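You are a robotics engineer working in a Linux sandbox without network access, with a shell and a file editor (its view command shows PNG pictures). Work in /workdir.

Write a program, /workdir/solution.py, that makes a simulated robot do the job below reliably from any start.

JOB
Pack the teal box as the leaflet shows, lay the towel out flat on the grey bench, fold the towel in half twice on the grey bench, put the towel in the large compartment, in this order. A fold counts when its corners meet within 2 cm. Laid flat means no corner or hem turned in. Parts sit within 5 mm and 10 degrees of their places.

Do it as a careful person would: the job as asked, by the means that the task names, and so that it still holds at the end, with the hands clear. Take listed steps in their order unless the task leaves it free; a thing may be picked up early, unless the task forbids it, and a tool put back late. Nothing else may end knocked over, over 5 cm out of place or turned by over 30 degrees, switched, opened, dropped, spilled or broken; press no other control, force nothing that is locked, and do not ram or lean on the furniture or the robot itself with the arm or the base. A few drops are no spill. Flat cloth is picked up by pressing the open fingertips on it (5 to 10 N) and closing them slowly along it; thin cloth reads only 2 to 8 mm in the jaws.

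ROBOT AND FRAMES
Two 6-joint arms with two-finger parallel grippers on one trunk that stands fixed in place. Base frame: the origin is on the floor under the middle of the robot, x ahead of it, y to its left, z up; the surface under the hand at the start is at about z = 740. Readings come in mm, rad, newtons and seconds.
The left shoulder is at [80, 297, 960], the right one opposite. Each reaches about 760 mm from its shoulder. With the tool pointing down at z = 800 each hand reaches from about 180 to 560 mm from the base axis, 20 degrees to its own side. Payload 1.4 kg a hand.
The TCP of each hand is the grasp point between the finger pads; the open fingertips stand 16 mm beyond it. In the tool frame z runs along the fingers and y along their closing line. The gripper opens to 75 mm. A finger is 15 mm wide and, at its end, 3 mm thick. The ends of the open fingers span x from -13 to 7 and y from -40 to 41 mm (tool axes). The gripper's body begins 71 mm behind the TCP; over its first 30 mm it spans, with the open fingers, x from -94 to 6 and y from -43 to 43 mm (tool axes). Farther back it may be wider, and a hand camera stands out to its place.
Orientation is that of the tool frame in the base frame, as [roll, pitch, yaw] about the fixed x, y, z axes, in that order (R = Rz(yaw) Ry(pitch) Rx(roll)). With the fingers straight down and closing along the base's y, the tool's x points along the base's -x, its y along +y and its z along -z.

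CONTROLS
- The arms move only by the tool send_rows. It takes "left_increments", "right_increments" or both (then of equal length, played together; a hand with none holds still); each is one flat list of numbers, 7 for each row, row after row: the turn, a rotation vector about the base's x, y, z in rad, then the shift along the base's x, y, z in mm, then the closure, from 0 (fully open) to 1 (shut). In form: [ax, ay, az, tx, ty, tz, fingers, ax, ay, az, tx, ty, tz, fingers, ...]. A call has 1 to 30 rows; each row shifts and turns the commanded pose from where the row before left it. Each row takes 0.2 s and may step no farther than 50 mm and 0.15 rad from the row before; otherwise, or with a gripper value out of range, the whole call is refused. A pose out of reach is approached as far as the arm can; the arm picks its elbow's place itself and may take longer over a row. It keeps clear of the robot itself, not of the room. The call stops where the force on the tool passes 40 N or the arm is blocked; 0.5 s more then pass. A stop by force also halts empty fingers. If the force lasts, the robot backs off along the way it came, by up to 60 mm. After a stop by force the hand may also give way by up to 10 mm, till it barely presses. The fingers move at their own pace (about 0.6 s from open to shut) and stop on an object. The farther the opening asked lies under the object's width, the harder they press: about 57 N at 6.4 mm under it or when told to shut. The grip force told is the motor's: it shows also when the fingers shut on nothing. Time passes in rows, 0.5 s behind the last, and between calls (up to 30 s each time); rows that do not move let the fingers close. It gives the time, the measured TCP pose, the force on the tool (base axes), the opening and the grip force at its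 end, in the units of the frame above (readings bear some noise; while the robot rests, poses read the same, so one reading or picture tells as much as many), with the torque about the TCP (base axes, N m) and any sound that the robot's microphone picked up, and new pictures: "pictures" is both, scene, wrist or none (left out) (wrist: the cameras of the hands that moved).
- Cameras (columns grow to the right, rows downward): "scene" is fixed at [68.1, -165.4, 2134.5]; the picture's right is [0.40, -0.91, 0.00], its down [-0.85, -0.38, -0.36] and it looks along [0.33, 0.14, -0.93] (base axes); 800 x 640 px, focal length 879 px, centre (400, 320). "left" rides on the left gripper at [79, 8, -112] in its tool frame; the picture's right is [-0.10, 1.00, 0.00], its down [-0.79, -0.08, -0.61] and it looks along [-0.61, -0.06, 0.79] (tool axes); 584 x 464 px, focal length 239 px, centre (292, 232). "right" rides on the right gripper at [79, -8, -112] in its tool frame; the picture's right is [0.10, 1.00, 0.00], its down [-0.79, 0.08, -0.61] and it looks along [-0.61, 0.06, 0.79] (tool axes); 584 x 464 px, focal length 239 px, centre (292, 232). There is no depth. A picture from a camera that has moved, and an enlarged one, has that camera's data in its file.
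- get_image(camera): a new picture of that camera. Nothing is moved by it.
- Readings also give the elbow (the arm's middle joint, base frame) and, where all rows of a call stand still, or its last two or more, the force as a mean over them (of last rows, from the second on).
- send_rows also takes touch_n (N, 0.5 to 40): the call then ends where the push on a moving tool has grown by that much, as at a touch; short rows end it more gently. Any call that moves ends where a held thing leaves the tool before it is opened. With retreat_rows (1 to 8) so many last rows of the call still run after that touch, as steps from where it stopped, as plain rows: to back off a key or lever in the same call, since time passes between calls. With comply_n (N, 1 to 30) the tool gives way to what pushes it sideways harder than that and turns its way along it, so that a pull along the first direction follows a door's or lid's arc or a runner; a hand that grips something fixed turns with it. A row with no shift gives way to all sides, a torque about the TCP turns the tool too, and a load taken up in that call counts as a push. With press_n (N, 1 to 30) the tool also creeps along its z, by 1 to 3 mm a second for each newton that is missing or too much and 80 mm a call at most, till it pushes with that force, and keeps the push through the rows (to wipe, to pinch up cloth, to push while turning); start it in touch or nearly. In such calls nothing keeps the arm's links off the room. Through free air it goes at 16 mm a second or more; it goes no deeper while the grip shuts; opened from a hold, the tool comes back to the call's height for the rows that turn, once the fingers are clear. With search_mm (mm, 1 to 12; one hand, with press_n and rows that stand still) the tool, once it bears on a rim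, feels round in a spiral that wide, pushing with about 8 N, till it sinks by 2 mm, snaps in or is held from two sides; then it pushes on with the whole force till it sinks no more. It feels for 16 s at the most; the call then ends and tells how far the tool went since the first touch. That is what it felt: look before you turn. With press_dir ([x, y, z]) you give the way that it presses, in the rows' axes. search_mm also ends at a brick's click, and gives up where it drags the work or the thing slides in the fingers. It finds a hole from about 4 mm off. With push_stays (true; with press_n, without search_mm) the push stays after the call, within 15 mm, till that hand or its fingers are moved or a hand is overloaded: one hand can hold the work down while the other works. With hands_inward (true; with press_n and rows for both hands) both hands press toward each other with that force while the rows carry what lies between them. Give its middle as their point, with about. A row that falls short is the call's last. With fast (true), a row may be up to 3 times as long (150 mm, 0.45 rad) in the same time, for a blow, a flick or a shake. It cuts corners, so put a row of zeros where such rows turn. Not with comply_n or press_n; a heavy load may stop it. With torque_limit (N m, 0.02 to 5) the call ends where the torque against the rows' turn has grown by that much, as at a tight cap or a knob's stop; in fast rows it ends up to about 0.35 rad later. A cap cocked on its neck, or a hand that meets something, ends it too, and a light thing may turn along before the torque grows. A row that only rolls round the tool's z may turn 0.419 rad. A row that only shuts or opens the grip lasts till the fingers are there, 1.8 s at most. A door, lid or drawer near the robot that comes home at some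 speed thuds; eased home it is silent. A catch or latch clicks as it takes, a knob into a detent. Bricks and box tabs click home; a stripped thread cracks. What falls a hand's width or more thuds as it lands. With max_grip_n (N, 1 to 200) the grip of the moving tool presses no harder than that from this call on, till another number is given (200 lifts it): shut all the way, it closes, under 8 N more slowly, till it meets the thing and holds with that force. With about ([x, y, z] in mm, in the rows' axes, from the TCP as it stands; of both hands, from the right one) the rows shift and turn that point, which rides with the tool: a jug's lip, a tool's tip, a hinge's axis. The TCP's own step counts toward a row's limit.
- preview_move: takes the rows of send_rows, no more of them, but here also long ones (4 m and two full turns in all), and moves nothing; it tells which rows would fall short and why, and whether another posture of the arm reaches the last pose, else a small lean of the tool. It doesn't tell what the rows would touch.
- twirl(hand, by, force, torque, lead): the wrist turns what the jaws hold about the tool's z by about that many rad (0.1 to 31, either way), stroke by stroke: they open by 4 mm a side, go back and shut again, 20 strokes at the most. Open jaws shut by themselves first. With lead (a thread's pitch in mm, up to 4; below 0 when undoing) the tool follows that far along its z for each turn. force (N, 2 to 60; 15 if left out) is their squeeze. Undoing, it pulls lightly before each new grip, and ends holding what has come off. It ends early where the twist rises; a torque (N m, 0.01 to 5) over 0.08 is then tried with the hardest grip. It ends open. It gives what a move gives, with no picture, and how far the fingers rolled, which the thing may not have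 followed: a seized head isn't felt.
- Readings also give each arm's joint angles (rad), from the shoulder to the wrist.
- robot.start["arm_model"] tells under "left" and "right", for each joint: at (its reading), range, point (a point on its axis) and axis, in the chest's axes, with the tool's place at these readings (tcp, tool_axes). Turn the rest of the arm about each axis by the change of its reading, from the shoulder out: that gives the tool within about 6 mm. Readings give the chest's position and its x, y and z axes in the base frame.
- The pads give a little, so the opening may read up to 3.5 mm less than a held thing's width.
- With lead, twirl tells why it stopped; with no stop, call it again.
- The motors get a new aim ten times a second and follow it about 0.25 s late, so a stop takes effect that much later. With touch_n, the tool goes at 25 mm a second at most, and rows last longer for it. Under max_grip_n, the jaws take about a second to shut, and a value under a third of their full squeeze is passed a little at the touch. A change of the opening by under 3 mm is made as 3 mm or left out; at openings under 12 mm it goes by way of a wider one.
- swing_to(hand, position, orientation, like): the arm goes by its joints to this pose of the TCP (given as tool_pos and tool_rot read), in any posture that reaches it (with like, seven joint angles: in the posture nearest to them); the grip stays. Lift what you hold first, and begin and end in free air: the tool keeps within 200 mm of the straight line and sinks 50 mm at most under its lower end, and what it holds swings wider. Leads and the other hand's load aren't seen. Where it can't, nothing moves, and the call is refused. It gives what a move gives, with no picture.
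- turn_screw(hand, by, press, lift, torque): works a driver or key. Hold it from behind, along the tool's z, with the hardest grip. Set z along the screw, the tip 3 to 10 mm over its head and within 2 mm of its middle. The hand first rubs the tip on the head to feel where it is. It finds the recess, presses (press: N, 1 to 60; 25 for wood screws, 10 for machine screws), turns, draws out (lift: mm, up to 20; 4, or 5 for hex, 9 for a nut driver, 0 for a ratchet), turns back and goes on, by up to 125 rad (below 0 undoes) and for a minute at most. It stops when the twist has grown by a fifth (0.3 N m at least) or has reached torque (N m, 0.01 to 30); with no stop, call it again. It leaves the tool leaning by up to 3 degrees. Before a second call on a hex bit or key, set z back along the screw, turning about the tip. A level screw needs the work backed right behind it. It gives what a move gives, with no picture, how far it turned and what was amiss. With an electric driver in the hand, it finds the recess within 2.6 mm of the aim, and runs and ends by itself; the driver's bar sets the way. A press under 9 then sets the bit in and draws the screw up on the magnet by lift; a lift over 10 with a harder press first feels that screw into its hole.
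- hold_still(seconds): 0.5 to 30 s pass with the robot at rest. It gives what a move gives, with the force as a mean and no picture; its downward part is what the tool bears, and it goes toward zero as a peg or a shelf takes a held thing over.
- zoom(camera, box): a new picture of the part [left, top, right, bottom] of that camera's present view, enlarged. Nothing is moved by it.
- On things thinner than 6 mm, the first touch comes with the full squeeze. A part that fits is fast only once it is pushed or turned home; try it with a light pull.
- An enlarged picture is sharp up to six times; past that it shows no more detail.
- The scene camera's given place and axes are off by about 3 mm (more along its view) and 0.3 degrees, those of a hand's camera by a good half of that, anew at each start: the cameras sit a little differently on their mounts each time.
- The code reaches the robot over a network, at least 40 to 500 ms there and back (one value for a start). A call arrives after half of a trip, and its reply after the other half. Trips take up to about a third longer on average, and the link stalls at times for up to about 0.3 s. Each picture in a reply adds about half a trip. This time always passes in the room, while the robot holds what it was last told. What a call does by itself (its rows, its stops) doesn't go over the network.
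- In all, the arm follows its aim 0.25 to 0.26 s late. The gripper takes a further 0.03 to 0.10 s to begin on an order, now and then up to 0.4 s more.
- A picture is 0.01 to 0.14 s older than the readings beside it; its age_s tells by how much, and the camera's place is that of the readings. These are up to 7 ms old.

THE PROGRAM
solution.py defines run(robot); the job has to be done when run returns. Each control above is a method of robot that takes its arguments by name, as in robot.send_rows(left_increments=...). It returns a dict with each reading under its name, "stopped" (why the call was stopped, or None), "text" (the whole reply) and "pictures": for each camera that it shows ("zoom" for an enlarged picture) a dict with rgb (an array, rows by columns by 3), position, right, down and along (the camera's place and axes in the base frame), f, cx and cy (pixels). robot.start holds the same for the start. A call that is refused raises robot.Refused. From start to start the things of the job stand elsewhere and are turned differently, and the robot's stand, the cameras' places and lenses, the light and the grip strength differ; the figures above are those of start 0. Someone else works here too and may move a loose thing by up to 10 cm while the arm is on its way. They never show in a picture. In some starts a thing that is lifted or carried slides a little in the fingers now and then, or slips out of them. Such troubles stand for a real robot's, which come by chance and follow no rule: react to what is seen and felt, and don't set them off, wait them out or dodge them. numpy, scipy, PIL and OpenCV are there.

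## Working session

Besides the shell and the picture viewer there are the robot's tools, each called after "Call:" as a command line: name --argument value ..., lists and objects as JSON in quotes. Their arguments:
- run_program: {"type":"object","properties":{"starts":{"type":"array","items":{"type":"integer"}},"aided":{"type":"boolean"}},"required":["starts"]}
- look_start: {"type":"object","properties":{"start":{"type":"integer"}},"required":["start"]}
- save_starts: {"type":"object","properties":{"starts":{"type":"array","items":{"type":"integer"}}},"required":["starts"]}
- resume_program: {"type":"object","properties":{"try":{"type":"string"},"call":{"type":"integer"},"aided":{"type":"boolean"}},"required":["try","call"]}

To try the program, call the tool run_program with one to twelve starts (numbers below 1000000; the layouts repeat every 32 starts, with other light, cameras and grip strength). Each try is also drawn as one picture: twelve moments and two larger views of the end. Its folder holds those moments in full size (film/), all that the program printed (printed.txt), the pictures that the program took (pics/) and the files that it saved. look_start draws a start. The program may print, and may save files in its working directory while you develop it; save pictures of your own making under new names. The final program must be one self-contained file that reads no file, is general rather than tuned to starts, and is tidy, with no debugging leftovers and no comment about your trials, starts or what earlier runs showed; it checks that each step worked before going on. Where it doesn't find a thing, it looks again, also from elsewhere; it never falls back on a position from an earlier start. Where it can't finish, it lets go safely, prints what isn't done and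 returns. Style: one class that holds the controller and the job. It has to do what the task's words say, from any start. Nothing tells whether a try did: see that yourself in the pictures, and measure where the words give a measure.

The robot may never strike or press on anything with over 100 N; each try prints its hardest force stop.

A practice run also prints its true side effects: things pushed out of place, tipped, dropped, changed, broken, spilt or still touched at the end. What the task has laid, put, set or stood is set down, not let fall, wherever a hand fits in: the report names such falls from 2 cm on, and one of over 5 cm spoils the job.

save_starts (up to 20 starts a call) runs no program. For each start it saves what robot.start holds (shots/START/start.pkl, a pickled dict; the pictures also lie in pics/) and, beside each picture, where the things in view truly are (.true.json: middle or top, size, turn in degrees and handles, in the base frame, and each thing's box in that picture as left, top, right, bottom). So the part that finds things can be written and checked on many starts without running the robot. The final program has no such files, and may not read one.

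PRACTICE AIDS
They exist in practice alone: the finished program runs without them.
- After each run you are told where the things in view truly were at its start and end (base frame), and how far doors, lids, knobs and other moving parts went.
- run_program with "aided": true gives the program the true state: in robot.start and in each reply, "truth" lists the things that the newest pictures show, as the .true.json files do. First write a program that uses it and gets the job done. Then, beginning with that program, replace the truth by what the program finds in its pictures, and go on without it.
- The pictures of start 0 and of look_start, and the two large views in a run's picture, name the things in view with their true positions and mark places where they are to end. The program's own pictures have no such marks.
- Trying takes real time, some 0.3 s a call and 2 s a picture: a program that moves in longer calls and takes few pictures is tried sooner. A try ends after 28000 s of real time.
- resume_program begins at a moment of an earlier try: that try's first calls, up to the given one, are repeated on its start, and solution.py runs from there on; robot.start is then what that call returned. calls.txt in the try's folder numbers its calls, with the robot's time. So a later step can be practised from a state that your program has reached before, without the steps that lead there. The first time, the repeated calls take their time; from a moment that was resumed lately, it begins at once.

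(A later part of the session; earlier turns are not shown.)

```bash
cd /workdir; cat src/h_towel.py | head -520
```

```text
    # ------------------------------------------------------------ handling cloth

    def work_area(self):
        """The free bench beside the box: its near and far limit, the middle y of a lane across it
        and the y at which the towel is folded."""
        x, y = self.box.pose[:2, 3]
        return Record(near=max(x - 175, PLATE_FRONT + 58), far=x + 215,
                      lane=np.clip(0, y - 445, y - 360), fold=min(y - 275, 60))

    def see_towel(self):
        self.park()
        corner, size = np.round(self.box.pose[:2, 3]) - (240, 760), np.array([520, 900])
        view = self.scene_view(rectangle(*(corner + size / 2), *(size - 80), BENCH))
        shape = (towel_shape(view, corner, tuple(size))
                 or self.look_around(lambda other: towel_shape(other, MAP_CORNER, (800, 1500))))
        self.sketch(view, shape)  #dbg
        if shape is None:
            raise Setback('the towel is not in sight')
        return shape

    def sketch(self, view=None, shape=None, tag=''):  #dbg
        import os, pickle; os.makedirs('ov', exist_ok=True)  #dbg
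        corner, size = np.round(self.box.pose[:2, 3]) - (240, 660), (500, 780)  #dbg
        view = view or self.scene_view(rectangle(*(corner + np.divide(size, 2)), *size, BENCH))  #dbg
        im = np.uint8(np.clip(top_view(view, view.image, corner, size, 1.0, 743)[::-1, ::-1, ::-1] * 1.35, 0, 255)).copy()  #dbg
        px = lambda p: (int(size[1] - 1 - p[1] + corner[1]), int(size[0] - 1 - p[0] + corner[0]))  #dbg
        T = next((t for t in self.truth or [] if t['name'] == 'towel'), None)  #dbg
        if shape: cv2.polylines(im, [np.int32([px(c) for c in shape.corners])], True, (255, 255, 0), 1); tag = f'{shape.share:.2f} {shape.size.round()} D{shape.span:.0f}'; self.note('SHAPE', tag, [round(s.miss) for s in sides_of(shape)], round(apex_of(shape)[1]))  #dbg
        for i, c in enumerate(T['own_corners'] if T else []):  #dbg
            u = px(cast(view, project(view, np.array(c)), 743)); cv2.circle(im, u, 3, (0, 255, 0), -1); cv2.putText(im, str(i), u, 0, .7, (0, 255, 0), 2)  #dbg
        if T: self.note('TOWEL', np.int32(T['own_corners']).tolist(), T['lies_open'], T['top_z'])  #dbg
        cv2.putText(im, f"{self.reply['t']:.0f} {tag}", (3, 34), 0, 1.2, (0, 255, 255), 3); cv2.imwrite(f"ov/{self.reply['t']:06.1f}t.jpg", im)  #dbg
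        if shape: pickle.dump({k: v for k, v in vars(self).items() if k not in ('robot', 'reply', 'scene')}, open(f"st_{self.reply['t']:.0f}.pkl", 'wb'))  #dbg

    def hand_pose(self, arm, tip, yaw=None, freedom=0, lean=0.0, upright=45):
        """A pose in reach and clear of the box, with the fingertips at tip.

        Its heading is within freedom degrees of yaw, and the fingers lean to the left by lean.
        """
        tip = np.array(tip, float)
        yaw = heading(tip - arm.base) if yaw is None else yaw
        most = np.interp(tip[2], (BENCH + 10, BENCH + 90), (55, 100))
        turns, tilts = np.array(list(itertools.product(range(-freedom, freedom + 1, 10),
                                                       np.arange(-20, most, 5)))).T
        tools = np.array([level_pose(*tip, yaw + turn * DEG) @ pose(turn=rotation((lean, 0, 0)))
                          @ tool_pose((0, 0, 0), 0, tilt * DEG) @ pose(-TIP)
                          for turn, tilt in zip(turns, tilts)])
        q = joints_for(arm, tools)
        room = slack(arm, q) / DEG
        points = hand_points(50) @ tools[:, :3, :3].transpose(0, 2, 1) + tools[:, None, :3, 3]
        heights = heights_at(self.obstacles, points)
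        heights[points[..., 0] < PLATE_FRONT + 15] = PLATE_TOP + 10
        touching = ((heights > BENCH + 10) & (points[..., 2] < heights + 8)).any(1)
        cost = ((turns / 30) ** 2 + (tilts / upright) ** 2 + 2 * (q[:, 4] - np.pi / 2) ** 2
                + (q[:, 5] / 2) ** 2 + np.maximum(12 - room, 0) ** 2 / 12 + 15 * touching
                + 100 * (room < 2))
        if cost.min() > 100:
            raise Setback(f'the {arm.hand} hand does not reach the towel there')
        return tools[cost.argmin()]

    def tip(self, arm):
        return transform(self.tool(arm), TIP)

    def carry(self, ways, step=20.0):
        """Take the hands that hold cloth through their lists of poses, in step with each other."""
        paths = {hand: [] for hand in ways}
        tools = [[self.tool(self.arms[hand]), *way] for hand, way in ways.items()]
        for legs in zip(*(zip(way, way[1:]) for way in tools)):
            count = max(len(line(start @ pose(TIP), end @ pose(TIP), step)) for start, end in legs)
            for hand, leg in zip(ways, legs):
                paths[hand] += tip_line(self.arms[hand], *leg, count)
        self.move(paths)
        self.note('carried', *[np.r_[self.tip(self.arms[h]), self.tip(self.arms[h]) - transform(w[-1], TIP), self.arms[h].width].round(1) for h, w in ways.items()])  #dbg
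        if any(self.arms[hand].width < THINNEST for hand in ways):
            raise Setback('the towel slipped out of the fingers')

    def corner_seen(self, arm, guess, outward, thickness=LAYER):
        """Where the hand camera sees the corner near guess that sticks out in these directions.

        One direction gives the very tip; two give the point where the two edges meet.
        """
        outward, corner = np.array(outward), np.round(guess) - 60
        view = self.hand_view(arm, arm.gains)
        points = np.argwhere(towel_mask(view, corner, (121, 121), thickness)) + corner
        points = points[np.linalg.norm(points - guess, axis=1) < 60]
        found = points[(points @ outward.sum(0)).argsort()[-4:]].mean(0) if len(points) > 80 else None
        im = cv2.resize(np.uint8(np.clip(view.image[:, :, ::-1] * 1.3, 0, 255)), None, fx=1, fy=1)  #dbg
        for p, c in ((guess, (255, 255, 0)), (guess if found is None else found, (0, 255, 255))): cv2.circle(im, tuple(np.int32(project(view, np.r_[p, 743]).clip(-999, 999))), 4, c, 2)  #dbg
        cv2.imwrite(f"ov/{self.reply['t']:06.1f}{arm.hand[0]}h.jpg", im[::-1, ::-1])  #dbg
        if found is None or np.linalg.norm(found - guess) > 50:
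            raise Setback('the towel is not where it was')
        if len(outward) == 2:
            near = points[np.linalg.norm(points - found, axis=1) < 25]
            found = np.percentile(near @ outward.T, 99, axis=0) @ outward
        self.note('corner', arm.hand, found, found - guess)  #dbg
        return found

    def press(self, hands, openings):
        """Press the fingertips down while the fingers go through these openings."""
        rows = [value for opening in openings for value in (0, 0, 0, 0, 0, 0, 1 - opening / OPEN)]
        self.read(self.robot.send_rows(**{hand + '_increments': rows for hand in hands},
                                       press_n=PINCH_FORCE, press_dir=[0, 0, -1], max_grip_n=200))
        self.note('press', *[np.r_[self.tip(self.arms[h]), self.arms[h].width, self.reply[h + '_ft_force'][2]].round(1) for h in hands], self.reply['stopped'])  #dbg

    def pinch(self, tools, thickness=LAYER):
        """Press the open fingers on the cloth and shut them; returns where they first touched."""
        arms = [self.arms[hand] for hand in tools]
        for arm in arms:
            above = shifted(tools[arm.hand], UP * (thickness + 6))
            self.approach(arm, above, 3.0, TIP, tries=2)
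            if np.linalg.norm(gap(above, self.tool(arm))[3:5]) > 10:
                raise Setback(f'the {arm.hand} hand does not get to the towel')
        for _ in range(3):
            self.press(tools, [arms[0].opening] * 8)
            if min(self.reply[hand + '_ft_force'][2] for hand in tools) > 0.7 * PINCH_FORCE:
                break
        touches = [self.tip(arm)[:2] for arm in arms]
        self.press(tools, [*np.linspace(arms[0].opening, 0, 8)[1:], 0])
        if self.reply['stopped']:
            self.press(tools, [0, 0])
        for arm in arms:
            arm.opening = 0.0
            self.anchor(arm)
        if min(arm.width for arm in arms) < THINNEST:
            self.misses += 1
            raise Setback('the fingers did not catch the towel')
        return touches

    def take_corners(self, grips, opening, thickness=LAYER):
        """Pinch the towel at corners. A grip has the corner, its outward directions, the shift
        from it to the fingertips, the heading and how far that may be missed."""
        tools = {}
        for hand, (corner, _, shift, yaw, freedom) in grips.items():
            arm = self.arms[hand]
            arm.opening = opening
            tools[hand] = self.hand_pose(arm, (*(corner + shift), BENCH + 3), yaw, freedom)
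        self.travel({hand: shifted(tool, UP * 55) for hand, tool in tools.items()})
        for hand, (corner, outward, *_) in grips.items():
            seen = self.corner_seen(self.arms[hand], corner, outward, thickness)
            tools[hand] = shifted(tools[hand], np.r_[seen - corner, 0])
        self.pinch(tools, thickness)

    def take_tips(self, tips):
        """Scoop up all layers at these tips, given by hand; after a miss, farther in."""
        depth, grips = (26, 38)[self.misses % 2], {}
        for hand, tip in tips.items():
            yaw = lined_up(tip.inward, heading(tip.point - self.arms[hand].base[:2]))
            grips[hand] = (tip.point, [-tip.inward], depth * tip.inward, yaw, 90)
        self.take_corners(grips, 64.0)

    def take_hem(self, side, freedom=0):
        """Pinch both ends of a hem, closing along it; returns the span that draws it taut."""
        along = unit(side.ends[0] - side.ends[1])
        self.take_corners({hand: (end, [-side.inward, sign * along], 4 * side.inward - 15 * sign * along,
                                  lined_up(side.inward, 0), freedom)
                           for (hand, sign), end in zip(SIDES.items(), side.ends)}, 46.0)
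        return np.linalg.norm(np.subtract(*map(self.tip, self.arms.values()))) + 24

    def take_middle(self, arm, shape):
        """Pinch the towel anywhere, for want of a tip that can be got at."""
        spot = shape.points[np.linalg.norm(shape.points - shape.centre, axis=1).argmin()]
        tool, arm.opening = self.hand_pose(arm, (*spot, BENCH + 3), None, 90), 70.0
        self.travel({arm.hand: shifted(tool, UP * 75)})
        self.pinch({arm.hand: tool}, 40)

    def hem_way(self, span, y, places, turns=(0, 0), freedom=0):
        """Poses for both hands that hold a hem across the bench at these places (x, z)."""
        return {hand: [self.hand_pose(self.arms[hand], (x, y + sign * span / 2, z), turn,
                                      max(freedom, 10 * (z > BENCH + 200))) for x, z in places]
                for (hand, sign), turn in zip(SIDES.items(), turns)}

    def lift_hem(self, span, y, x, turns=(0, 0), freedom=0):
        """Lift what both hands hold until it hangs free, above the place (x, y)."""
        start = np.mean([self.tip(arm)[0] for arm in self.arms.values()])
        way = self.hem_way(span, y, [((start + x) / 2, BENCH + 220), (x, BENCH + 320)], turns, freedom)
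        self.carry({hand: [shifted(self.tool(self.arms[hand]), UP * 45), *way[hand]] for hand in way}, 25)

    def hem_turns(self):
        """The hands' headings once the line between them is turned to run across the bench."""
        turn = heading(np.subtract(*map(self.tip, self.arms.values()))) - np.pi / 2
        return [wrap(heading(-self.tool(arm)[:, 0]) - turn) for arm in self.arms.values()]

    def release(self, hands, opening=36.0):
        self.set_fingers({hand: opening for hand in hands}, 2)
        tools = {hand: self.tool(self.arms[hand]) for hand in hands}
        self.move({hand: line(tool, shifted(tool, lift_of(tool)), 12) for hand, tool in tools.items()})

    def drop_towel(self):
        """Free the hands; what they still hold is first lowered to the bench."""
        area = self.work_area()
        holding = [arm for arm in self.arms.values() if arm.opening == 0 and arm.width > THINNEST
                   and self.tip(arm)[2] > BENCH + 45]
        with contextlib.suppress(Setback):
            ways = {}
            for arm in holding:
                x, y, z = self.tip(arm)
                x, y = np.clip((x, y), (area.near + 80, area.lane - 190), (area.far - 130, area.lane + 190))
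                if len(holding) == 1 and z > BENCH + 160:
                    y = area.lane
                ways[arm.hand] = [self.hand_pose(arm, (x, y, height), None, 90)
                                  for height in (z, BENCH + 30)]
            if ways:
                self.carry(ways)
        with contextlib.suppress(Setback):
            self.release([hand for hand, arm in self.arms.items() if arm.opening == 0] or HANDS, 50.0)

    # ------------------------------------------------------------ laying out and folding

    def draw_out(self, shape):
        """Hang the towel from one tip and draw it across the bench: its far end is a corner."""
        area = self.work_area()
        away = shape.centre if self.last_grip is None else self.last_grip
        tip = tip_at(shape, shape.outline[np.linalg.norm(shape.outline - away, axis=1).argmax()])
        self.tries['tip'] += 1
        awkward = self.tries['tip'] > 3 or self.in_box(tip.point) or self.in_box(shape.centre)
        hand = 'left' if (shape.centre if awkward else tip.point)[1] > 0 else 'right'
        arm, sign, x = self.arms[hand], SIDES[hand], area.near + 140
        self.folds = self.last_grip = None
        if awkward:
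            self.tries['tip'] = 0
            self.take_middle(arm, shape)
        else:
            self.take_tips({hand: tip})
        self.tries.clear()
        here = self.tip(arm)
        places = [(*here[:2], BENCH + 110), (*(here[:2] + shape.centre) / 2, BENCH + 300)]
        places += [(x, area.lane + sign * y, BENCH + z)
                   for y, z in ((-130, 450), (-160, 400), (85, 95), (200, 10))]
        way = [self.hand_pose(arm, place, None, 20) for place in places]
        self.carry({hand: way[:3]}, 28)
        self.carry({hand: way[3:]}, 25)
        self.last_grip = self.tip(arm)[:2]
        self.release([hand], 50.0)

    def take_pair(self, shape, points):
        points = sorted(points, key=lambda point: -point[1])
        self.take_tips({hand: tip_at(shape, point) for hand, point in zip(HANDS, points)})

    def lay_triangle(self, shape):
        """Stretch the towel between two opposite corners and lay it down folded along that line."""
        area = self.work_area()
        self.take_pair(shape, shape.ends)
        turns, x, span = self.hem_turns(), area.near + 50, 378
        self.lift_hem(span, area.lane, x + 20, turns, 60)
        self.carry(self.hem_way(span, area.lane, [(x, BENCH + 230), (x + 135, BENCH + 90),
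                                                  (x + 235, BENCH + 12)], turns, 60))
        self.release(HANDS)

    def lay_open(self, span, inward, freedom):
        """Lift the towel by the hem that is held and lay it down, drawing it over the bench."""
        area, turns = self.work_area(), self.hem_turns()
        across = np.subtract(*map(self.tip, self.arms.values()))[:2]
        if left_of(inward) @ across > 0:
            start, end = min(area.near + 300, area.far - 70), area.near + 12
        else:
            start, end = max(area.near + 10, PLATE_FRONT + 110), area.near + 312
        self.lift_hem(span, area.fold, start, turns, freedom)
        places = [(end + share * (start - end), BENCH + z) for share, z in (
            (1, 270), (0.74, 210), (0.38, 95), (0.16, 38), (0.05, 20), (0, 11))]
        self.carry(self.hem_way(span, area.fold, places, turns, freedom), 16)
        self.release(HANDS)

    def spread_out(self, shape):
        """Take the towel one step nearer to lying flat."""
        apex, height = apex_of(shape)
        tries, across = self.tries, np.ptp(shape.ends[:, 1]) > 200
        if shape.share > 0.68 and tries['open'] < 4:
            wanted = (1, -1)[tries['open'] % 3 == 1]
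            side = min((side for side in sides_of(shape) if abs(side.inward[0]) > 0.6),
                       key=lambda side: side.miss - 14 * wanted * side.inward[0])
            tries['open'] += 1
            if side.miss < 22:
                self.lay_open(self.take_hem(side, 20), side.inward, 20)
            else:
                self.take_pair(shape, side.ends)
                self.lay_open(264, side.inward, 180)
        elif shape.span > 375 and height > 160 and tries['triangle'] < 3:
            # Only the layer that reaches farther is caught at the very edge.
            sides = [side_between(shape, end, apex) for end in shape.ends]
            side = min(sides, key=lambda side: abs(side.length - TOWEL) - 100 * abs(side.inward[0]))
            tries['triangle'] += 1
            self.lay_open(self.take_hem(side, 20), side.inward, 20)
        elif shape.span > 375 and across and tries['diagonal'] < 2:
            tries['diagonal'] += 1
            self.lay_triangle(shape)
        else:
            self.draw_out(shape)

    def fold_once(self, shape):
        """Lay the far half down away from the robot, and bring the held hem back over it."""
        area = self.work_area()
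        span = self.take_hem(max(sides_of(shape), key=lambda side: side.inward[0]))
        x, y = max(area.near - 60, PLATE_FRONT + 55), area.fold
        self.lift_hem(span, y, x + 20)
        self.carry(self.hem_way(span, y, [(x, BENCH + 280), (x + 115, BENCH + 237), (x + 215, BENCH + 175),
                                          (x + 300, BENCH + 90), (x + 235, BENCH + 95),
                                          (x + 180, BENCH + 74)]), 15)
        corners = [self.corner_seen(self.arms[hand], np.array([x + 110, y + sign * TOWEL / 2]),
                                    [(-1, 0), (0, sign)]) for hand, sign in SIDES.items()]
        middle, along = np.mean(corners, 0) + (0, 5), unit(corners[0] - corners[1])
        inward = -left_of(along)
        if abs(np.linalg.norm(corners[0] - corners[1]) - TOWEL) > 25:
            raise Setback('the lower half of the towel does not lie flat')
        self.carry({hand: [self.hand_pose(self.arms[hand], (*(
            middle + sign * along * (span / 2 - 5) + ahead * inward), BENCH + z), heading(inward))
            for ahead, z in ((45, 52), (8, 38), (4, 20))] for hand, sign in SIDES.items()}, 6)
        self.release(HANDS, 30.0)

    def take_edge(self, arm, side, layers, opening):
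        """Pinch all layers in the middle of a side, with the outer finger on the bench.

        Returns where the inner finger came down: along the side from its near end, and inward.
        """
        near, far = sorted(side.ends, key=lambda end: end[0])
        along, thickness = unit(far - near), layers * LAYER
        arm.opening = opening
        self.travel({arm.hand: self.hand_pose(arm, (*(near + 40 * along), BENCH + 75), heading(along), 40)})
        corner = self.corner_seen(arm, near, [-along, -side.inward], thickness)
        spot = corner + (side.length / 2 - 3) * along + (opening / 2 - 12) * side.inward
        lean = np.sign(left_of(along) @ side.inward) * (4 + 1.5 * layers) * DEG
        tool = self.hand_pose(arm, (*spot, BENCH + 3), heading(along), 0, lean, 25)
        self.glide(arm, shifted(tool, UP * 50))
        touch = self.pinch({arm.hand: tool}, thickness + 4)[0] - corner
        return touch @ along, touch @ side.inward + opening / 2

    def fold_twice(self, shape):
        """Turn the right end of the folded towel over onto its left end."""
        arm = self.arms['left']
        ends = sorted(sides_of(shape), key=lambda side: side.length)[:2]
        right, left = sorted(ends, key=lambda side: -side.inward[1])
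        inward, along = right.inward, -left_of(right.inward)
        aside, depth = self.take_edge(arm, right, 2, 48.0)
        self.note('material', aside, depth)  #dbg
        start, corner = self.tip(arm)[:2], min(left.ends, key=lambda end: end[0])
        offset = (aside + 6) * along - (depth - 8) * inward

        def arc(places):
            return {arm.hand: [self.hand_pose(arm, (*(start + share * (corner + offset - start)), BENCH + z),
                                              heading(along), 0, lean * DEG, 12) for share, z, lean in places]}

        self.carry(arc([(0.07, 32, 0), (0.3, 75, -7), (0.5, 90, -15), (0.78, 75, -22)]), 12)
        corner = self.corner_seen(arm, corner, [-along, inward], 2 * LAYER)
        self.carry(arc([(0.92, 55, -25), (1, 38, -25)]), 8)
        self.sketch(tag='z2')  #dbg
        self.release([arm.hand], 40.0)

    def stow(self, shape):
        """Carry the folded towel by its spine, like a book, and lay it in the large compartment."""
        arm = self.arms['left']
        side = max(sides_of(shape), key=lambda side: side.inward[1])
        aside, depth = self.take_edge(arm, side, 4, 50.0)
        self.note('material', aside, depth)  #dbg
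        self.csnap(arm)  #dbg
        here = self.tip(arm)
        way = [self.hand_pose(arm, here + (*(ahead * side.inward), z), heading(-left_of(side.inward)))
               for ahead, z in ((3, 35), (40, 115), (90, 205))]
        end = self.box.pose @ pose((LARGE_X + aside - side.length / 2, -55, FLOOR))
        way += [self.hand_pose(arm, transform(end, (0, y, z)), heading(end[:, 0]), 0, 0, 15)
                for y, z in ((125, 205), (122, 150), (90, 125), (45, 95), (13, 55), (0, 26))]
        self.carry({arm.hand: way[:4]})
        self.sketch(tag='hang'); self.csnap(arm)  #dbg
        self.carry({arm.hand: way[4:7]}, 8)  #dbg
        self.sketch(tag='mid'); self.csnap(arm)  #dbg
        self.carry({arm.hand: way[7:]}, 8)
        self.csnap(arm)  #dbg
        self.release([arm.hand], 44.0)

    def csnap(self, arm):  #dbg
        cv2.imwrite(f"ov/{self.reply['t']:06.1f}{arm.hand[0]}z.jpg", cv2.convertScaleAbs(self.robot.get_image(camera=arm.hand)['pictures'][arm.hand]['rgb'][::-1, ::-1, ::-1], alpha=1.3))  #dbg

    def in_box(self, point):
        local = transform(np.linalg.inv(self.box.pose), (*point, BENCH))
        return (np.abs(local[:2]) < np.array(BOX_SIZE[:2]) / 2).all()

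    def is_stowed(self, shape):
        """Whether the towel lies folded within the walls of the large compartment."""
        local = transform(np.linalg.inv(self.box.pose), np.c_[shape.corners, np.zeros(4)])
        self.note('STOWED?', local[:, :2].T - [[LARGE_X], [0]])  #dbg
        return (np.abs(local[:, :2] - (LARGE_X, 0)).max() < BOX_SIZE[1] / 2
                and 120 < shape.size[0] and shape.size[1] < FOLDED_SIZES[2][1][1])

    def towel_step(self, shape):
        """Take the step that is due by the looks of the towel; returns whether none is left."""
        if self.in_box(shape.centre):
            if self.folds == 2 and self.is_stowed(shape):
                return True
            self.draw_out(shape)
            return False
        if is_folded(shape, 0):
            self.folds = 0
        elif self.folds in (0, 1) and is_folded(shape, self.folds + 1):
            self.folds += 1
        elif self.folds is not None and not is_folded(shape, self.folds):
            self.folds = None
        self.tries[self.folds] += 1
        self.note('STEP', self.folds, dict(self.tries))  #dbg
        if self.folds is None:
            self.spread_out(shape)
        elif self.tries[self.folds] > 3:
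            self.draw_out(shape)
        else:
            (self.fold_once, self.fold_twice, self.stow)[self.folds](shape)
        return False

    def do_towel(self, steps=45):
        self.obstacles = grown(height_map(self.known(), np.zeros(MAP_SHAPE), slope=60), 8)
        for _ in range(steps):
            try:
                if self.towel_step(self.see_towel()):
                    return
            except Setback as setback:
                print(setback)
                self.note('SETBACK', setback)  #dbg
                self.drop_towel()
        raise Setback('the towel does not lie folded in the box')

    # ------------------------------------------------------------ the whole job

    def work(self):
        steps = [('packing the box', self.pack), ('folding and stowing the towel', self.do_towel),
                 ('the last check of the box', self.pack)]
        try:
            for arm in self.arms.values():
                self.anchor(arm)
            while steps:
                steps[0][1]()
                steps.pop(0)
            print('Done: the box is packed and the folded towel lies in it.')
        except (Setback, self.robot.Refused) as reason:
            print(f"Not done: {', '.join(name for name, _ in steps)} ({reason}).")
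            with contextlib.suppress(Setback, self.robot.Refused):
                for arm in self.arms.values():
                    self.put_back(arm)
                self.park()
```

```bash
cd /workdir; cat src/c_vis.py src/d_cloth.py src/d_plan.py
```

```text
# ---------------------------------------------------------------- pictures

def white_balance(rgb):
    """Gains that turn the picture's prevailing greys into a neutral mid grey."""
    pixels = rgb[::3, ::3].reshape(-1, 3).astype(float)
    pixels = pixels[(pixels.min(1) > 0.6 * np.median(pixels)) & (pixels.max(1) < 250)] + 1
    tints = np.log(pixels / pixels.mean(1, keepdims=True))
    tint = np.median(tints, 0)
    for _ in range(3):
        distance = np.linalg.norm(tints - tint, axis=1)
        tint = np.median(tints[distance <= np.percentile(distance, 50)], 0)
    return 115 / np.median(pixels.mean(1)) / np.exp(tint)


def make_view(picture, gains=None):
    gains = white_balance(picture['rgb']) if gains is None else gains
    u, _, vt = np.linalg.svd(np.array([picture['right'], picture['down'], picture['along']]).T)
    image = cv2.GaussianBlur((picture['rgb'] * gains).astype(np.float32), (0, 0), 0.7)
    return Record(image=image, gains=gains, pose=pose(picture['position'], u @ vt), channels={},
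                  focal=picture['f'], centre=np.array([picture['cx'], picture['cy']]) - 0.5,
                  size=np.array(image.shape[1::-1]), riders=[])


def ride(view, blocks):
    """Note blocks that move with the camera and hide a part of its picture."""
    view.riders += [(np.linalg.inv(view.pose) @ frame, *rest) for frame, *rest in blocks]


def project(view, points):
    local = (points - view.pose[:3, 3]) @ view.pose[:3, :3]
    return view.centre + view.focal * local[..., :2] / np.maximum(local[..., 2:], 1.0)


def cast(view, pixels, z):
    """Where the rays through these pixels meet the level z."""
    slopes = (np.asarray(pixels, float) - view.centre) / view.focal
    rays = np.concatenate([slopes, np.ones_like(slopes[..., :1])], -1) @ view.pose[:3, :3].T
    return view.pose[:3, 3] + rays * (z - view.pose[2, 3]) / rays[..., 2:]


def sample(image, pixels, border=cv2.BORDER_REPLICATE):
    pixels = pixels.astype(np.float32)
    return cv2.remap(image, pixels[..., 0], pixels[..., 1], cv2.INTER_LINEAR, borderMode=border)


def top_view(view, image, corner, shape, cell, z):
    """The image as seen from straight above at level z; rows run along x, columns along y."""
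    rows, columns = np.indices(shape)
    points = np.stack([corner[0] + rows * cell, corner[1] + columns * cell, np.full(shape, z)], -1)
    return sample(image, project(view, points), cv2.BORDER_CONSTANT)


def tints(image):
    logs = np.log(np.maximum(image, 0) + 4)
    return logs[..., [0, 2]] - logs[..., [1]]


def likeness(view, colour):
    """From 0 to 1, how well each pixel matches the colour, whatever its shade."""
    if 'tints' not in view.channels:
        view.channels['tints'] = tints(view.image)
    tint = view.channels['tints']
    if colour == 'white':
        light = view.image.mean(2)
        around = np.minimum(cv2.blur(light, (int(view.focal / 15) | 1,) * 2), 115)
        return (np.clip(2 - np.linalg.norm(tint, axis=2) / 0.06, 0, 1)
                * np.clip((light / around - 1) / 0.25, 0, 1))
    wanted = np.array(COLOURS[colour], np.float32)
    depth = np.linalg.norm(wanted)
    share = tint @ wanted / depth ** 2
    off = np.abs(tint @ (wanted[::-1] * np.float32([1, -1]))) / depth
    return (np.clip((share - 0.35) / 0.25, 0, 1) * np.clip((1.7 - share) / 0.3, 0, 1)
            * np.clip(2 - off / (0.025 + 0.08 * depth), 0, 1))


def contrast(view, colour):
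    """A linear mix of the picture's channels in which the colour stands out from grey."""
    if colour not in view.channels:
        if colour == 'white':
            mix = np.full(3, 0.17)
        else:
            mix = np.exp(np.insert(COLOURS[colour], 1, 0))
            mix = unit(mix - mix.mean()) * (2.0 if colour == 'cream' else 1.3)
            mix -= 0.15 * (colour in ('red', 'green', 'blue', 'purple'))
        view.channels[colour] = view.image @ mix.astype(np.float32)
    return view.channels[colour]


def find_steps(image, pixels, normals, reach):
    """Offset and height of the best rise of the image along each normal."""
    offsets = np.arange(-reach - 1.5, reach + 1.6, 0.5)
    tangents = normals[:, ::-1] * (-1, 1)
    profile = sum(sample(image, (pixels + k * tangents)[:, None]
                         + offsets[None, :, None] * normals[:, None]) for k in (-1.5, 0, 1.5)) / 3
    rise, offsets = profile[:, 4:] - profile[:, :-4], offsets[2:-2]
    best = np.argmax(rise * np.exp(-0.5 * (offsets / reach) ** 2), 1).clip(1, len(offsets) - 2)
    before, peak, after = (rise[np.arange(len(best)), best + k] for k in (-1, 0, 1))
    between = np.clip(0.5 * (before - after) / np.minimum(before - 2 * peak + after, -1e-6), -1, 1)
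    return offsets[best] + 0.5 * between, peak


def edge_errors(view, thing, blocks, reach):
    """For the thing's edge points in sight: offset in pixels, weight, and slopes.

    The slopes are those against a nudge and against the bloom of each group of edges.
    """
    eye, axes = view.pose[:3, 3], view.pose[:3, :3]
    blocks = [*blocks, plate_block(), *((view.pose @ frame, *rest) for frame, *rest in view.riders)]
    found = [np.zeros((0, 10))]
    for bloom, (points, directions, colour) in zip(np.eye(2), outlines(thing, view)):
        pixels, depths = project(view, points), (points - eye) @ axes[:, 2]
        seen = (depths > 20) & (pixels > 3).all(1) & (pixels < view.size - 4).all(1)
        seen &= ~hidden(points, eye, blocks)
        if not seen.any():
            continue
        points, pixels, depths = points[seen], pixels[seen], depths[seen]
        normals = unit(project(view, points + directions[seen]) - pixels)[:, ::-1] * (1, -1)
        offsets, heights = find_steps(contrast(view, colour), pixels, normals, reach)
        slopes = np.c_[normals * view.focal, -(normals * (pixels - view.centre)).sum(1)]
        slopes = slopes / depths[:, None] @ axes.T
        found.append(np.c_[offsets, np.clip((heights - 1.5) / 3, 0, 1),
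                           np.cross(points - thing.pose[:3, 3], slopes), slopes,
                           np.tile(bloom, (len(points), 1))])
    found = np.vstack(found)
    return found[:, 0], found[:, 1], found[:, 2:]


def spread(tilt, yaw, shift, height):
    """Covariance of a pose, from its standard deviations in degrees and mm."""
    return np.diag([tilt * DEG, tilt * DEG, yaw * DEG, shift, shift, height]) ** 2


BLOOM = 0.4
EXACT, SHOVED = spread(0.003, 0.003, 0.01, 0.01), spread(0.01, 1.0, 3.5, 0.01)
JUST_GRIPPED, CARRIED = spread(0.5, 1.5, 1.5, 0.3), spread(0.5, 0.7, 0.35, 2.5)


def register(view, things, spreads, camera_spread=EXACT, blocks=(), reach=10, tries=1):
    """Fit the camera's pose and the things' poses to the edges in the picture.

    Things that are seated move with the box, if that comes first in the list.
    Returns the camera's step and covariance, the things' new poses, and for each thing how many
    edge points should be in sight and which share of them is where the fit puts it.
    """
    size = 6 + 8 * len(things)
    covariance, links = np.eye(size) * BLOOM ** 2, np.eye(size)
    slots = [np.arange(6 + 8 * i, 14 + 8 * i) for i in range(len(things))]
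    covariance[:6, :6] = camera_spread
    for thing, slot, block in zip(things, slots, spreads):
        covariance[np.ix_(slot[:6], slot[:6])] = block
        if thing.seated and things[0].kind == 'box':
            inside = np.linalg.inv(things[0].pose) @ thing.pose
            links[slot[:6], 6:12] = jacobian(lambda step: nudged(things[0].pose, step) @ inside,
                                             np.zeros(6))
    covariance = links @ covariance @ links.T
    prior, scatter = np.linalg.inv(covariance), np.linalg.cholesky(covariance)
    random, best = np.random.default_rng(0), None
    for attempt in range(tries):
        x = scatter @ random.standard_normal(size) * (attempt > 0)
        for radius in np.geomspace(reach, 2, 7):
            moved = Record(**{**vars(view), 'pose': nudged(view.pose, x[:6])})
            bodies = [new_thing(thing.name, thing.kind, nudged(thing.pose, x[slot[:6]]))
                      for thing, slot in zip(things, slots)]
            errors = []
            for body, slot in zip(bodies, slots):
                others = [b for other in bodies if other is not body for b in solid_blocks(other)]
                offsets, weights, slopes = edge_errors(moved, body, others + list(blocks), radius)
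                rows, shifts = np.zeros((len(offsets), size)), slopes[:, 3:6]
                lever = body.pose[:3, 3] - moved.pose[:3, 3]
                rows[:, slot] = slopes
                rows[:, :6] = -np.c_[slopes[:, :3] + np.cross(lever, shifts), shifts]
                errors.append((offsets - slopes[:, 6:] @ x[slot[6:]], weights, rows))
            offsets, weights, rows = (np.concatenate(part) for part in zip(*errors))
            step = np.zeros(size)
            for _ in range(4):
                trust = 0.4 * weights / (1 + ((offsets - rows @ step) / (radius / 3)) ** 2)
                information = prior + rows.T @ (rows * trust[:, None])
                step = np.linalg.solve(information, rows.T @ (trust * offsets) - prior @ x)
            x = x + step
        hits = np.array([(w * (np.abs(o - r @ step) < 1.2)).sum() for o, w, r in errors])
        counts = np.array([len(o) for o, _, _ in errors])
        score = hits.sum() - 0.3 * counts.sum() - x @ prior @ x
        if best is None or score > best.score:
            best = Record(score=score, step=x[:6], covariance=np.linalg.inv(information)[:6, :6],
                          poses=[nudged(t.pose, x[slot[:6]]) for t, slot in zip(things, slots)],
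                          counts=counts, shares=hits / np.maximum(counts, 1))
    return best


def match_outline(top, corner, cell, draw, yaws):
    """Score, place and yaw at which the pattern that draw(frame) makes best fits a top view."""
    best = (-1.0, None, None)
    for yaw in yaws:
        pattern = draw(level_pose(0, 0, 0, yaw))
        scores = cv2.matchTemplate(top, pattern, cv2.TM_CCOEFF) / (pattern.var() * pattern.size)
        cells = np.array(np.unravel_index(np.argmax(scores), scores.shape))
        if scores.max() > best[0]:
            best = (scores.max(), corner + (cells + np.array(pattern.shape) // 2) * cell, yaw)
    return best


def paint(layers, frame, cell):
    """A top view of polygons with grey values, just large enough to hold the first."""
    half = (np.abs(transform(frame, layers[0][0])[:, :2]).max(0) / cell).astype(int) + 1
    canvas = np.zeros(2 * half + 1, np.float32)
    for polygon, value in layers:
        cells = transform(frame, polygon)[:, :2] / cell + half
        cv2.fillConvexPoly(canvas, np.int32(cells[:, ::-1] * 16), value, shift=4)
    return canvas


def detect_box(view):
    corner, cell, (length, width, height) = np.array([60.0, -250.0]), 3.0, BOX_SIZE
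    top = top_view(view, likeness(view, 'teal'), corner, (260, 320), cell, BENCH + height)
    layers = [(rectangle(0, 0, length + 2 * grow, width + 2 * grow, 0), value)
              for grow, value in ((14, 0.0), (4, 1.0), (-7, 0.0))]
    score, place, yaw = match_outline(top, corner, cell, lambda frame: paint(layers, frame, cell),
                                      np.arange(-40, 41, 4) * DEG)
    return score, level_pose(*place, BENCH, yaw)


def detect_inlay(view, level):
    corner, cell, (length, width, height) = np.array([100.0, -450.0]), 2.5, SIZES['inlay']
    top = np.log(top_view(view, view.image.mean(2), corner, (310, 460), cell, level + height) + 30)
    top = np.clip((top - cv2.GaussianBlur(top, (0, 0), 12)) / 0.15, -1, 1)
    layers = [(rectangle(0, 0, length + 8, width + 8, 0), 0.0),
              (rectangle(0, 0, length - 2, width - 2, 0), 1.0)]
    layers += [(rectangle(x, y, *(np.array(HOLE_SIZES[kind]) - 2), 0), -1.0)
               for kind, x, y in LEAFLET.values()]
    score, place, yaw = match_outline(top, corner, cell, lambda frame: paint(layers, frame, cell),
                                      np.arange(0, 360, 5) * DEG)
    return score, level_pose(*place, level + height / 2, yaw)


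def resting_poses(kind):
    """The ways a part can rest, as poses over a point of the surface; upright ones first."""
    x, y, z = np.array(SIZES[kind]) / 2
    on_side = pose((0, 0, x), rotation((0, np.pi / 2, 0)))
    if kind == 'bottle':
        ways = [(pose((0, 0, z)), [0]), (on_side, range(0, 360, 15))]
    else:
        on_end = pose((0, 0, y), rotation((np.pi / 2, 0, 0)))
        ways = [(way, range(0, 180, 15)) for way in (pose((0, 0, z)), on_side, on_end)]
    return [level_pose(0, 0, 0, yaw * DEG) @ way for way, yaws in ways for yaw in yaws]


def part_pattern(view, kind, frame, radius):
    """Masks of a part's body, its cap or band and its surroundings, centred on its middle."""
    def fill(points, value):
        pixels = project(view, transform(frame, points)) - project(view, frame[:3, 3]) + radius
        cv2.fillConvexPoly(labels, cv2.convexHull(np.int32(pixels * 16)), value, shift=4)

    labels = np.zeros((2 * radius + 1,) * 2, np.uint8)
    eye = transform(np.linalg.inv(frame), view.pose[:3, 3])
    if kind == 'bottle':
        layers = [(body_points(kind), 1), (cap_points(), 2)]
        layers = layers if eye[2] > 0 else layers[::-1]
    else:
        x, _, z = np.array(SIZES[kind]) / 2
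        layers = [(body_points(kind), 1),
                  (block_corners((np.sign(eye[0]) * x, 0, 0), (0, BAND, z - 1)), 2),
                  (block_corners((0, 0, np.sign(eye[2]) * z), (x - 1, BAND, 0)), 2)]
    for points, value in layers:
        fill(points, value)
    border = cv2.dilate(labels, np.ones((radius // 6 * 2 + 1,) * 2, np.uint8)) > 0
    masks = [labels == 1, labels == 2, border & (labels == 0)]
    return [mask.astype(np.float32) / max(mask.sum(), 1) for mask in masks]


def detect_part(view, thing, support):
    """Score and pose of the best match of a bottle or soap; support(x, y) is the level there."""
    body = likeness(view, thing.name)
    mark = likeness(view, 'white' if thing.kind == 'bottle' else 'gold')
    solid = cv2.morphologyEx(np.uint8(body > 0.5), cv2.MORPH_OPEN, np.ones((3, 3), np.uint8))
    count, _, stats, centres = cv2.connectedComponentsWithStats(
        cv2.dilate(solid, np.ones((7, 7), np.uint8)))
    best = (0.0, None)
    for i in 1 + np.argsort(-stats[1:, 4])[:12]:
        spot = cast(view, centres[i], BENCH + 25)
        level = support(*spot[:2])
        if level is None:
            continue
        radius = int(46 * view.focal / np.linalg.norm(spot - view.pose[:3, 3]))
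        low = np.maximum(stats[i, :2] - radius, 0)
        window = np.s_[low[1]:stats[i, 1] + stats[i, 3] + radius,
                       low[0]:stats[i, 0] + stats[i, 2] + radius]
        for way in resting_poses(thing.kind):
            masks = part_pattern(view, thing.kind, shifted(way, (*spot[:2], level)), radius)
            inside, marked, around = (
                cv2.filter2D(image[window], -1, mask, borderType=cv2.BORDER_CONSTANT)
                for image, mask in zip((body, mark, body), masks))
            if thing.kind == 'bottle':
                scores = (inside - around) * (0.75 + 0.25 * marked)
            else:
                scores = (inside - 0.7 * around) * (0.3 + 0.7 * marked)
            scores -= 0.1 * (way[2, 2] < 0.5)
            if scores.max() > best[0]:
                pixel = np.unravel_index(np.argmax(scores), scores.shape)[::-1] + low
                best = (scores.max(), pose(cast(view, pixel, level + way[2, 3]), way[:3, :3]))
    return best


def cloth_map(view, colour, things):
    """Where on the map of the bench cloth of this colour lies."""
    seen = top_view(view, likeness(view, colour), MAP_CORNER, MAP_SHAPE, MAP_CELL, BENCH + 15)
    _, labels, stats, _ = cv2.connectedComponentsWithStats(np.uint8(seen > 0.3))
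    return (labels > 0) & (stats[labels, 4] * MAP_CELL ** 2 > 6000)


# ---------------------------------------------------------------- the towel's shape

def left_of(direction):
    return np.array([-direction[1], direction[0]])


def towel_mask(view, corner, size, thickness):
    """The largest patch of towel on a map with 1 mm cells, less what its thickness adds."""
    like = likeness(view, 'towel')
    seen = np.minimum(*[top_view(view, like, corner, size, 1.0, BENCH + z) for z in (1, thickness)])
    seen = cv2.morphologyEx(np.uint8(seen > 0.4), cv2.MORPH_CLOSE, np.ones((5, 5)))
    count, labels, stats, _ = cv2.connectedComponentsWithStats(seen)
    return labels == (1 + stats[1:, 4].argmax() if count > 1 else -1)


def towel_shape(view, corner, size):
    """What a picture shows of the towel: its points, its outline and the rectangle around it."""
    mask = towel_mask(view, corner, size, LAYER)
    if mask.sum() < 0.08 * TOWEL ** 2 or mask.sum() > mask[2:-2, 2:-2].sum():
        return None
    slab = towel_mask(view, corner, size, min(LAYER * TOWEL ** 2 / mask.sum(), 4 * LAYER))
    points = np.argwhere(mask) + corner
    outline = max(cv2.findContours(np.uint8(mask), cv2.RETR_EXTERNAL, cv2.CHAIN_APPROX_NONE)[0],
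                  key=len)[:, 0, ::-1] + corner
    spans = np.linalg.norm(outline[::3, None] - outline[::3], axis=2)
    ends = outline[::3][list(np.unravel_index(spans.argmax(), spans.shape))]
    corners = cv2.boxPoints(cv2.minAreaRect(np.float32(np.argwhere(slab) + corner))).astype(float)
    return Record(points=points, outline=outline, centre=points.mean(0), ends=ends, corners=corners,
                  share=slab.sum() / TOWEL ** 2, span=spans.max(),
                  size=np.sort(np.linalg.norm(corners[:2] - corners[1:3], axis=1)))


def side_between(shape, a, b):
    """A side of the towel: its left and right end, and by how much the cloth misses them."""
    across, ends = left_of(unit(b - a)), np.array([a, b] if a[1] > b[1] else [b, a])
    misses = [np.linalg.norm(shape.outline - end, axis=1).min() for end in ends]
    return Record(ends=ends, length=np.linalg.norm(b - a), miss=max(misses),
                  inward=across * np.sign(across @ (shape.centre - a)))


def sides_of(shape):
    """The sides of the rectangle around the towel."""
    return [side_between(shape, shape.corners[i - 1], shape.corners[i]) for i in range(4)]


def is_folded(shape, times):
    """Whether the towel lies neatly, folded so many times."""
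    least, most, miss = FOLDED_SIZES[times]
    return (np.all((least <= shape.size) & (shape.size <= most))
            and max(side.miss for side in sides_of(shape)) < miss
            and shape.share * TOWEL ** 2 > 0.86 * shape.size.prod())


def tip_at(shape, point):
    """The tip of cloth next to a point, and the direction that leads into it."""
    point = shape.outline[np.linalg.norm(shape.outline - point, axis=1).argmin()]
    near = shape.points[np.linalg.norm(shape.points - point, axis=1) < 45]
    return Record(point=point, inward=unit(near.mean(0) - point))


def apex_of(shape):
    """The outline's farthest point from the line between its ends, and how far that is."""
    heights = np.abs((shape.outline - shape.ends[0]) @ left_of(unit(shape.ends[1] - shape.ends[0])))
    return shape.outline[heights.argmax()], heights.max()


# ---------------------------------------------------------------- planning

def grasps(kind):
    """Ways to hold a thing: the tool's pose in its frame, the width met and a cost."""
    found = []
    if kind == 'inlay':
        webs = [(21.5, 0, 0, 18), (21.5, 47, 0, 18), (21.5, -47, 0, 18), (-21.5, 31.5, 0, 18),
                (-21.5, -31.5, 0, 18), (-0.5, 70.5, 90, 15), (-0.5, -70.5, 90, 15)]
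        for (x, y, yaw, width), flip, tilt in itertools.product(webs, (0, 180), range(-10, 56, 5)):
            depth = np.interp(tilt, (30, 55), (11, 6.5))
            tip = transform(level_pose(x, y, 10 - depth, (yaw + flip) * DEG),
                            (0.22 * tilt - 2.7, 0, 0))
            tool = tool_pose(tip, (yaw + flip) * DEG, tilt * DEG) @ pose((0, 0, -16))
            found.append((tool, width, abs(y) / 60 + ((tilt - 15) / 22) ** 2))
    else:
        sides = [(0, 26)] if kind == 'bottle' else [(0, 42), (90, 24)]
        for (yaw, width), tilt in itertools.product(sides, range(-105, 106, 5)):
            height, back = (9, 7) if kind == 'bottle' else (11, 9)
            tool = tool_pose(UP * height, yaw * DEG, tilt * DEG) @ pose((0, 0, -back))
            found.append((tool, width, min(((tilt - 5) / 35) ** 2, 2.0)))
    return [Record(tool=tool, width=width, cost=cost) for tool, width, cost in found]


def symmetries(kind):
    """The turns that leave a thing looking the same."""
    if kind == 'bottle':
        return np.array([level_pose(0, 0, 0, yaw * DEG) for yaw in range(0, 360, 15)])
    flips = [np.pi * axis for axis in np.eye(3)] if kind == 'soap' else []
    return np.array([pose(turn=rotation(turn)) for turn in [np.zeros(3), *flips]])


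def map_cells(points):
    return (np.asarray(points)[..., :2] - MAP_CORNER) / MAP_CELL


def heights_at(heights, points):
    cells = np.clip(np.rint(map_cells(points)).astype(int), 0, np.array(MAP_SHAPE) - 1)
    return heights[cells[..., 0], cells[..., 1]]


def grown(heights, margin):
    size = 2 * round(margin / MAP_CELL) + 1
    return cv2.dilate(heights, cv2.getStructuringElement(cv2.MORPH_ELLIPSE, (size, size)))


def footprint(points):
    mask = np.zeros(MAP_SHAPE, np.uint8)
    cells = np.int32(map_cells(points)[:, ::-1] * 16)
    return cv2.fillConvexPoly(mask, cv2.convexHull(cells), 1, shift=4) > 0


def height_map(things, cloth, but=None, slope=0):
    """Heights of cloth and of the things; a slope keeps the hands off what stands behind."""
    x, y = np.indices(MAP_SHAPE) * MAP_CELL + MAP_CORNER[:, None, None]
    behind = np.max([thing.pose[0, 3] + (170 if thing.kind == 'box' else 50)
                     - (thing.kind != 'box') * np.maximum(np.abs(y - thing.pose[1, 3]) - 110, 0)
                     for thing in things], 0)
    inward = cv2.distanceTransform(np.uint8(cloth), cv2.DIST_L2, 3) * MAP_CELL
    heights = BENCH + np.maximum(2 * (x - behind - slope), np.clip(inward - 12, 0, 50))
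    for thing in things:
        for frame, centre, half in solid_blocks(thing) if thing is not but else []:
            corners = transform(frame, block_corners(centre, half))
            heights = np.maximum(heights, footprint(corners) * corners[:, 2].max())
    return heights.astype(np.float32)


def lift_of(tools):
    """The shift from a grasp to the pose above it; it leads away from the robot's plate."""
    forward_share = np.clip((PLATE_FRONT + 75 - tools[..., 0, 3]) / 100, 0, 0.6)
    return HOVER * np.stack([forward_share, 0 * forward_share, 0 * forward_share + 1], -1)


def grasp_costs(arm, states, kind, options, maps, spare):
    """For each resting pose and grasp the cost, and the symmetric twin of the pose that has it."""
    twins = np.array(states)[:, None] @ symmetries(kind)
    costs = np.full((len(states), len(options), twins.shape[1]), np.inf)
    for j, grasp in enumerate(options):
        tools = twins @ grasp.tool
        where = np.nonzero((np.abs(tools[..., 2, 1]) < 0.35) & (tools[..., 2, 2] < -0.4))
        tools = tools[where]
        above = tools.copy()
        above[:, :3, 3] += lift_of(tools)
        q = joints_for(arm, tools)
        room = np.minimum(slack(arm, q), slack(arm, joints_for(arm, above)))
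        keep = room > 2.5 * DEG
        tools, q, room = tools[keep], q[keep], room[keep]
        points = hand_points(grasp.width + spare) @ tools[:, :3, :3].transpose(0, 2, 1)
        points += tools[:, None, :3, 3]
        cost = (np.clip(1 - room / (9 * DEG), 0, 1) ** 2 * 3 + (q[:, 5] / 2.5) ** 2
                + (q[:, 4] - np.pi / 2) ** 2 + 8 * np.abs(tools[:, 2, 1]))
        by_plate = (points[..., 2] > PLATE_BOTTOM) & (points[..., 2] < PLATE_TOP + 20)
        ahead = np.where(by_plate, points[..., 0] - arm.errors[6] - PLATE_FRONT, np.inf).min(1)
        cost += np.where(ahead < 0, np.inf, np.clip(2 - ahead / 12, 0, 2))
        for heights, lowest, price in maps:
            cost += np.where((points[..., 2] - heights_at(heights, points)).min(1) < lowest, price, 0)
        costs[where[0][keep], j, where[1][keep]] = cost
    return costs.min(2), twins[np.arange(len(states))[:, None], costs.argmin(2)]


def cheapest_route(costs, extras, goal):
    """The moves (column, from, to) to the goal from any state before it; costs is state by column."""
    totals, routes = np.full(len(costs), np.inf), {state: [] for state in range(goal)}
    totals[:goal] = 0
    for _ in range(4):
        leaving = totals[:, None] + costs
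        sources = leaving.argmin(0)
        arriving = leaving.min(0) + costs + extras
        earlier = dict(routes)
        for state in np.nonzero(arriving.min(1) < totals)[0]:
            column = arriving[state].argmin()
            routes[state] = earlier[sources[column]] + [(column, sources[column], state)]
        totals = np.minimum(totals, arriving.min(1))
    return totals[goal], routes.get(goal)
```

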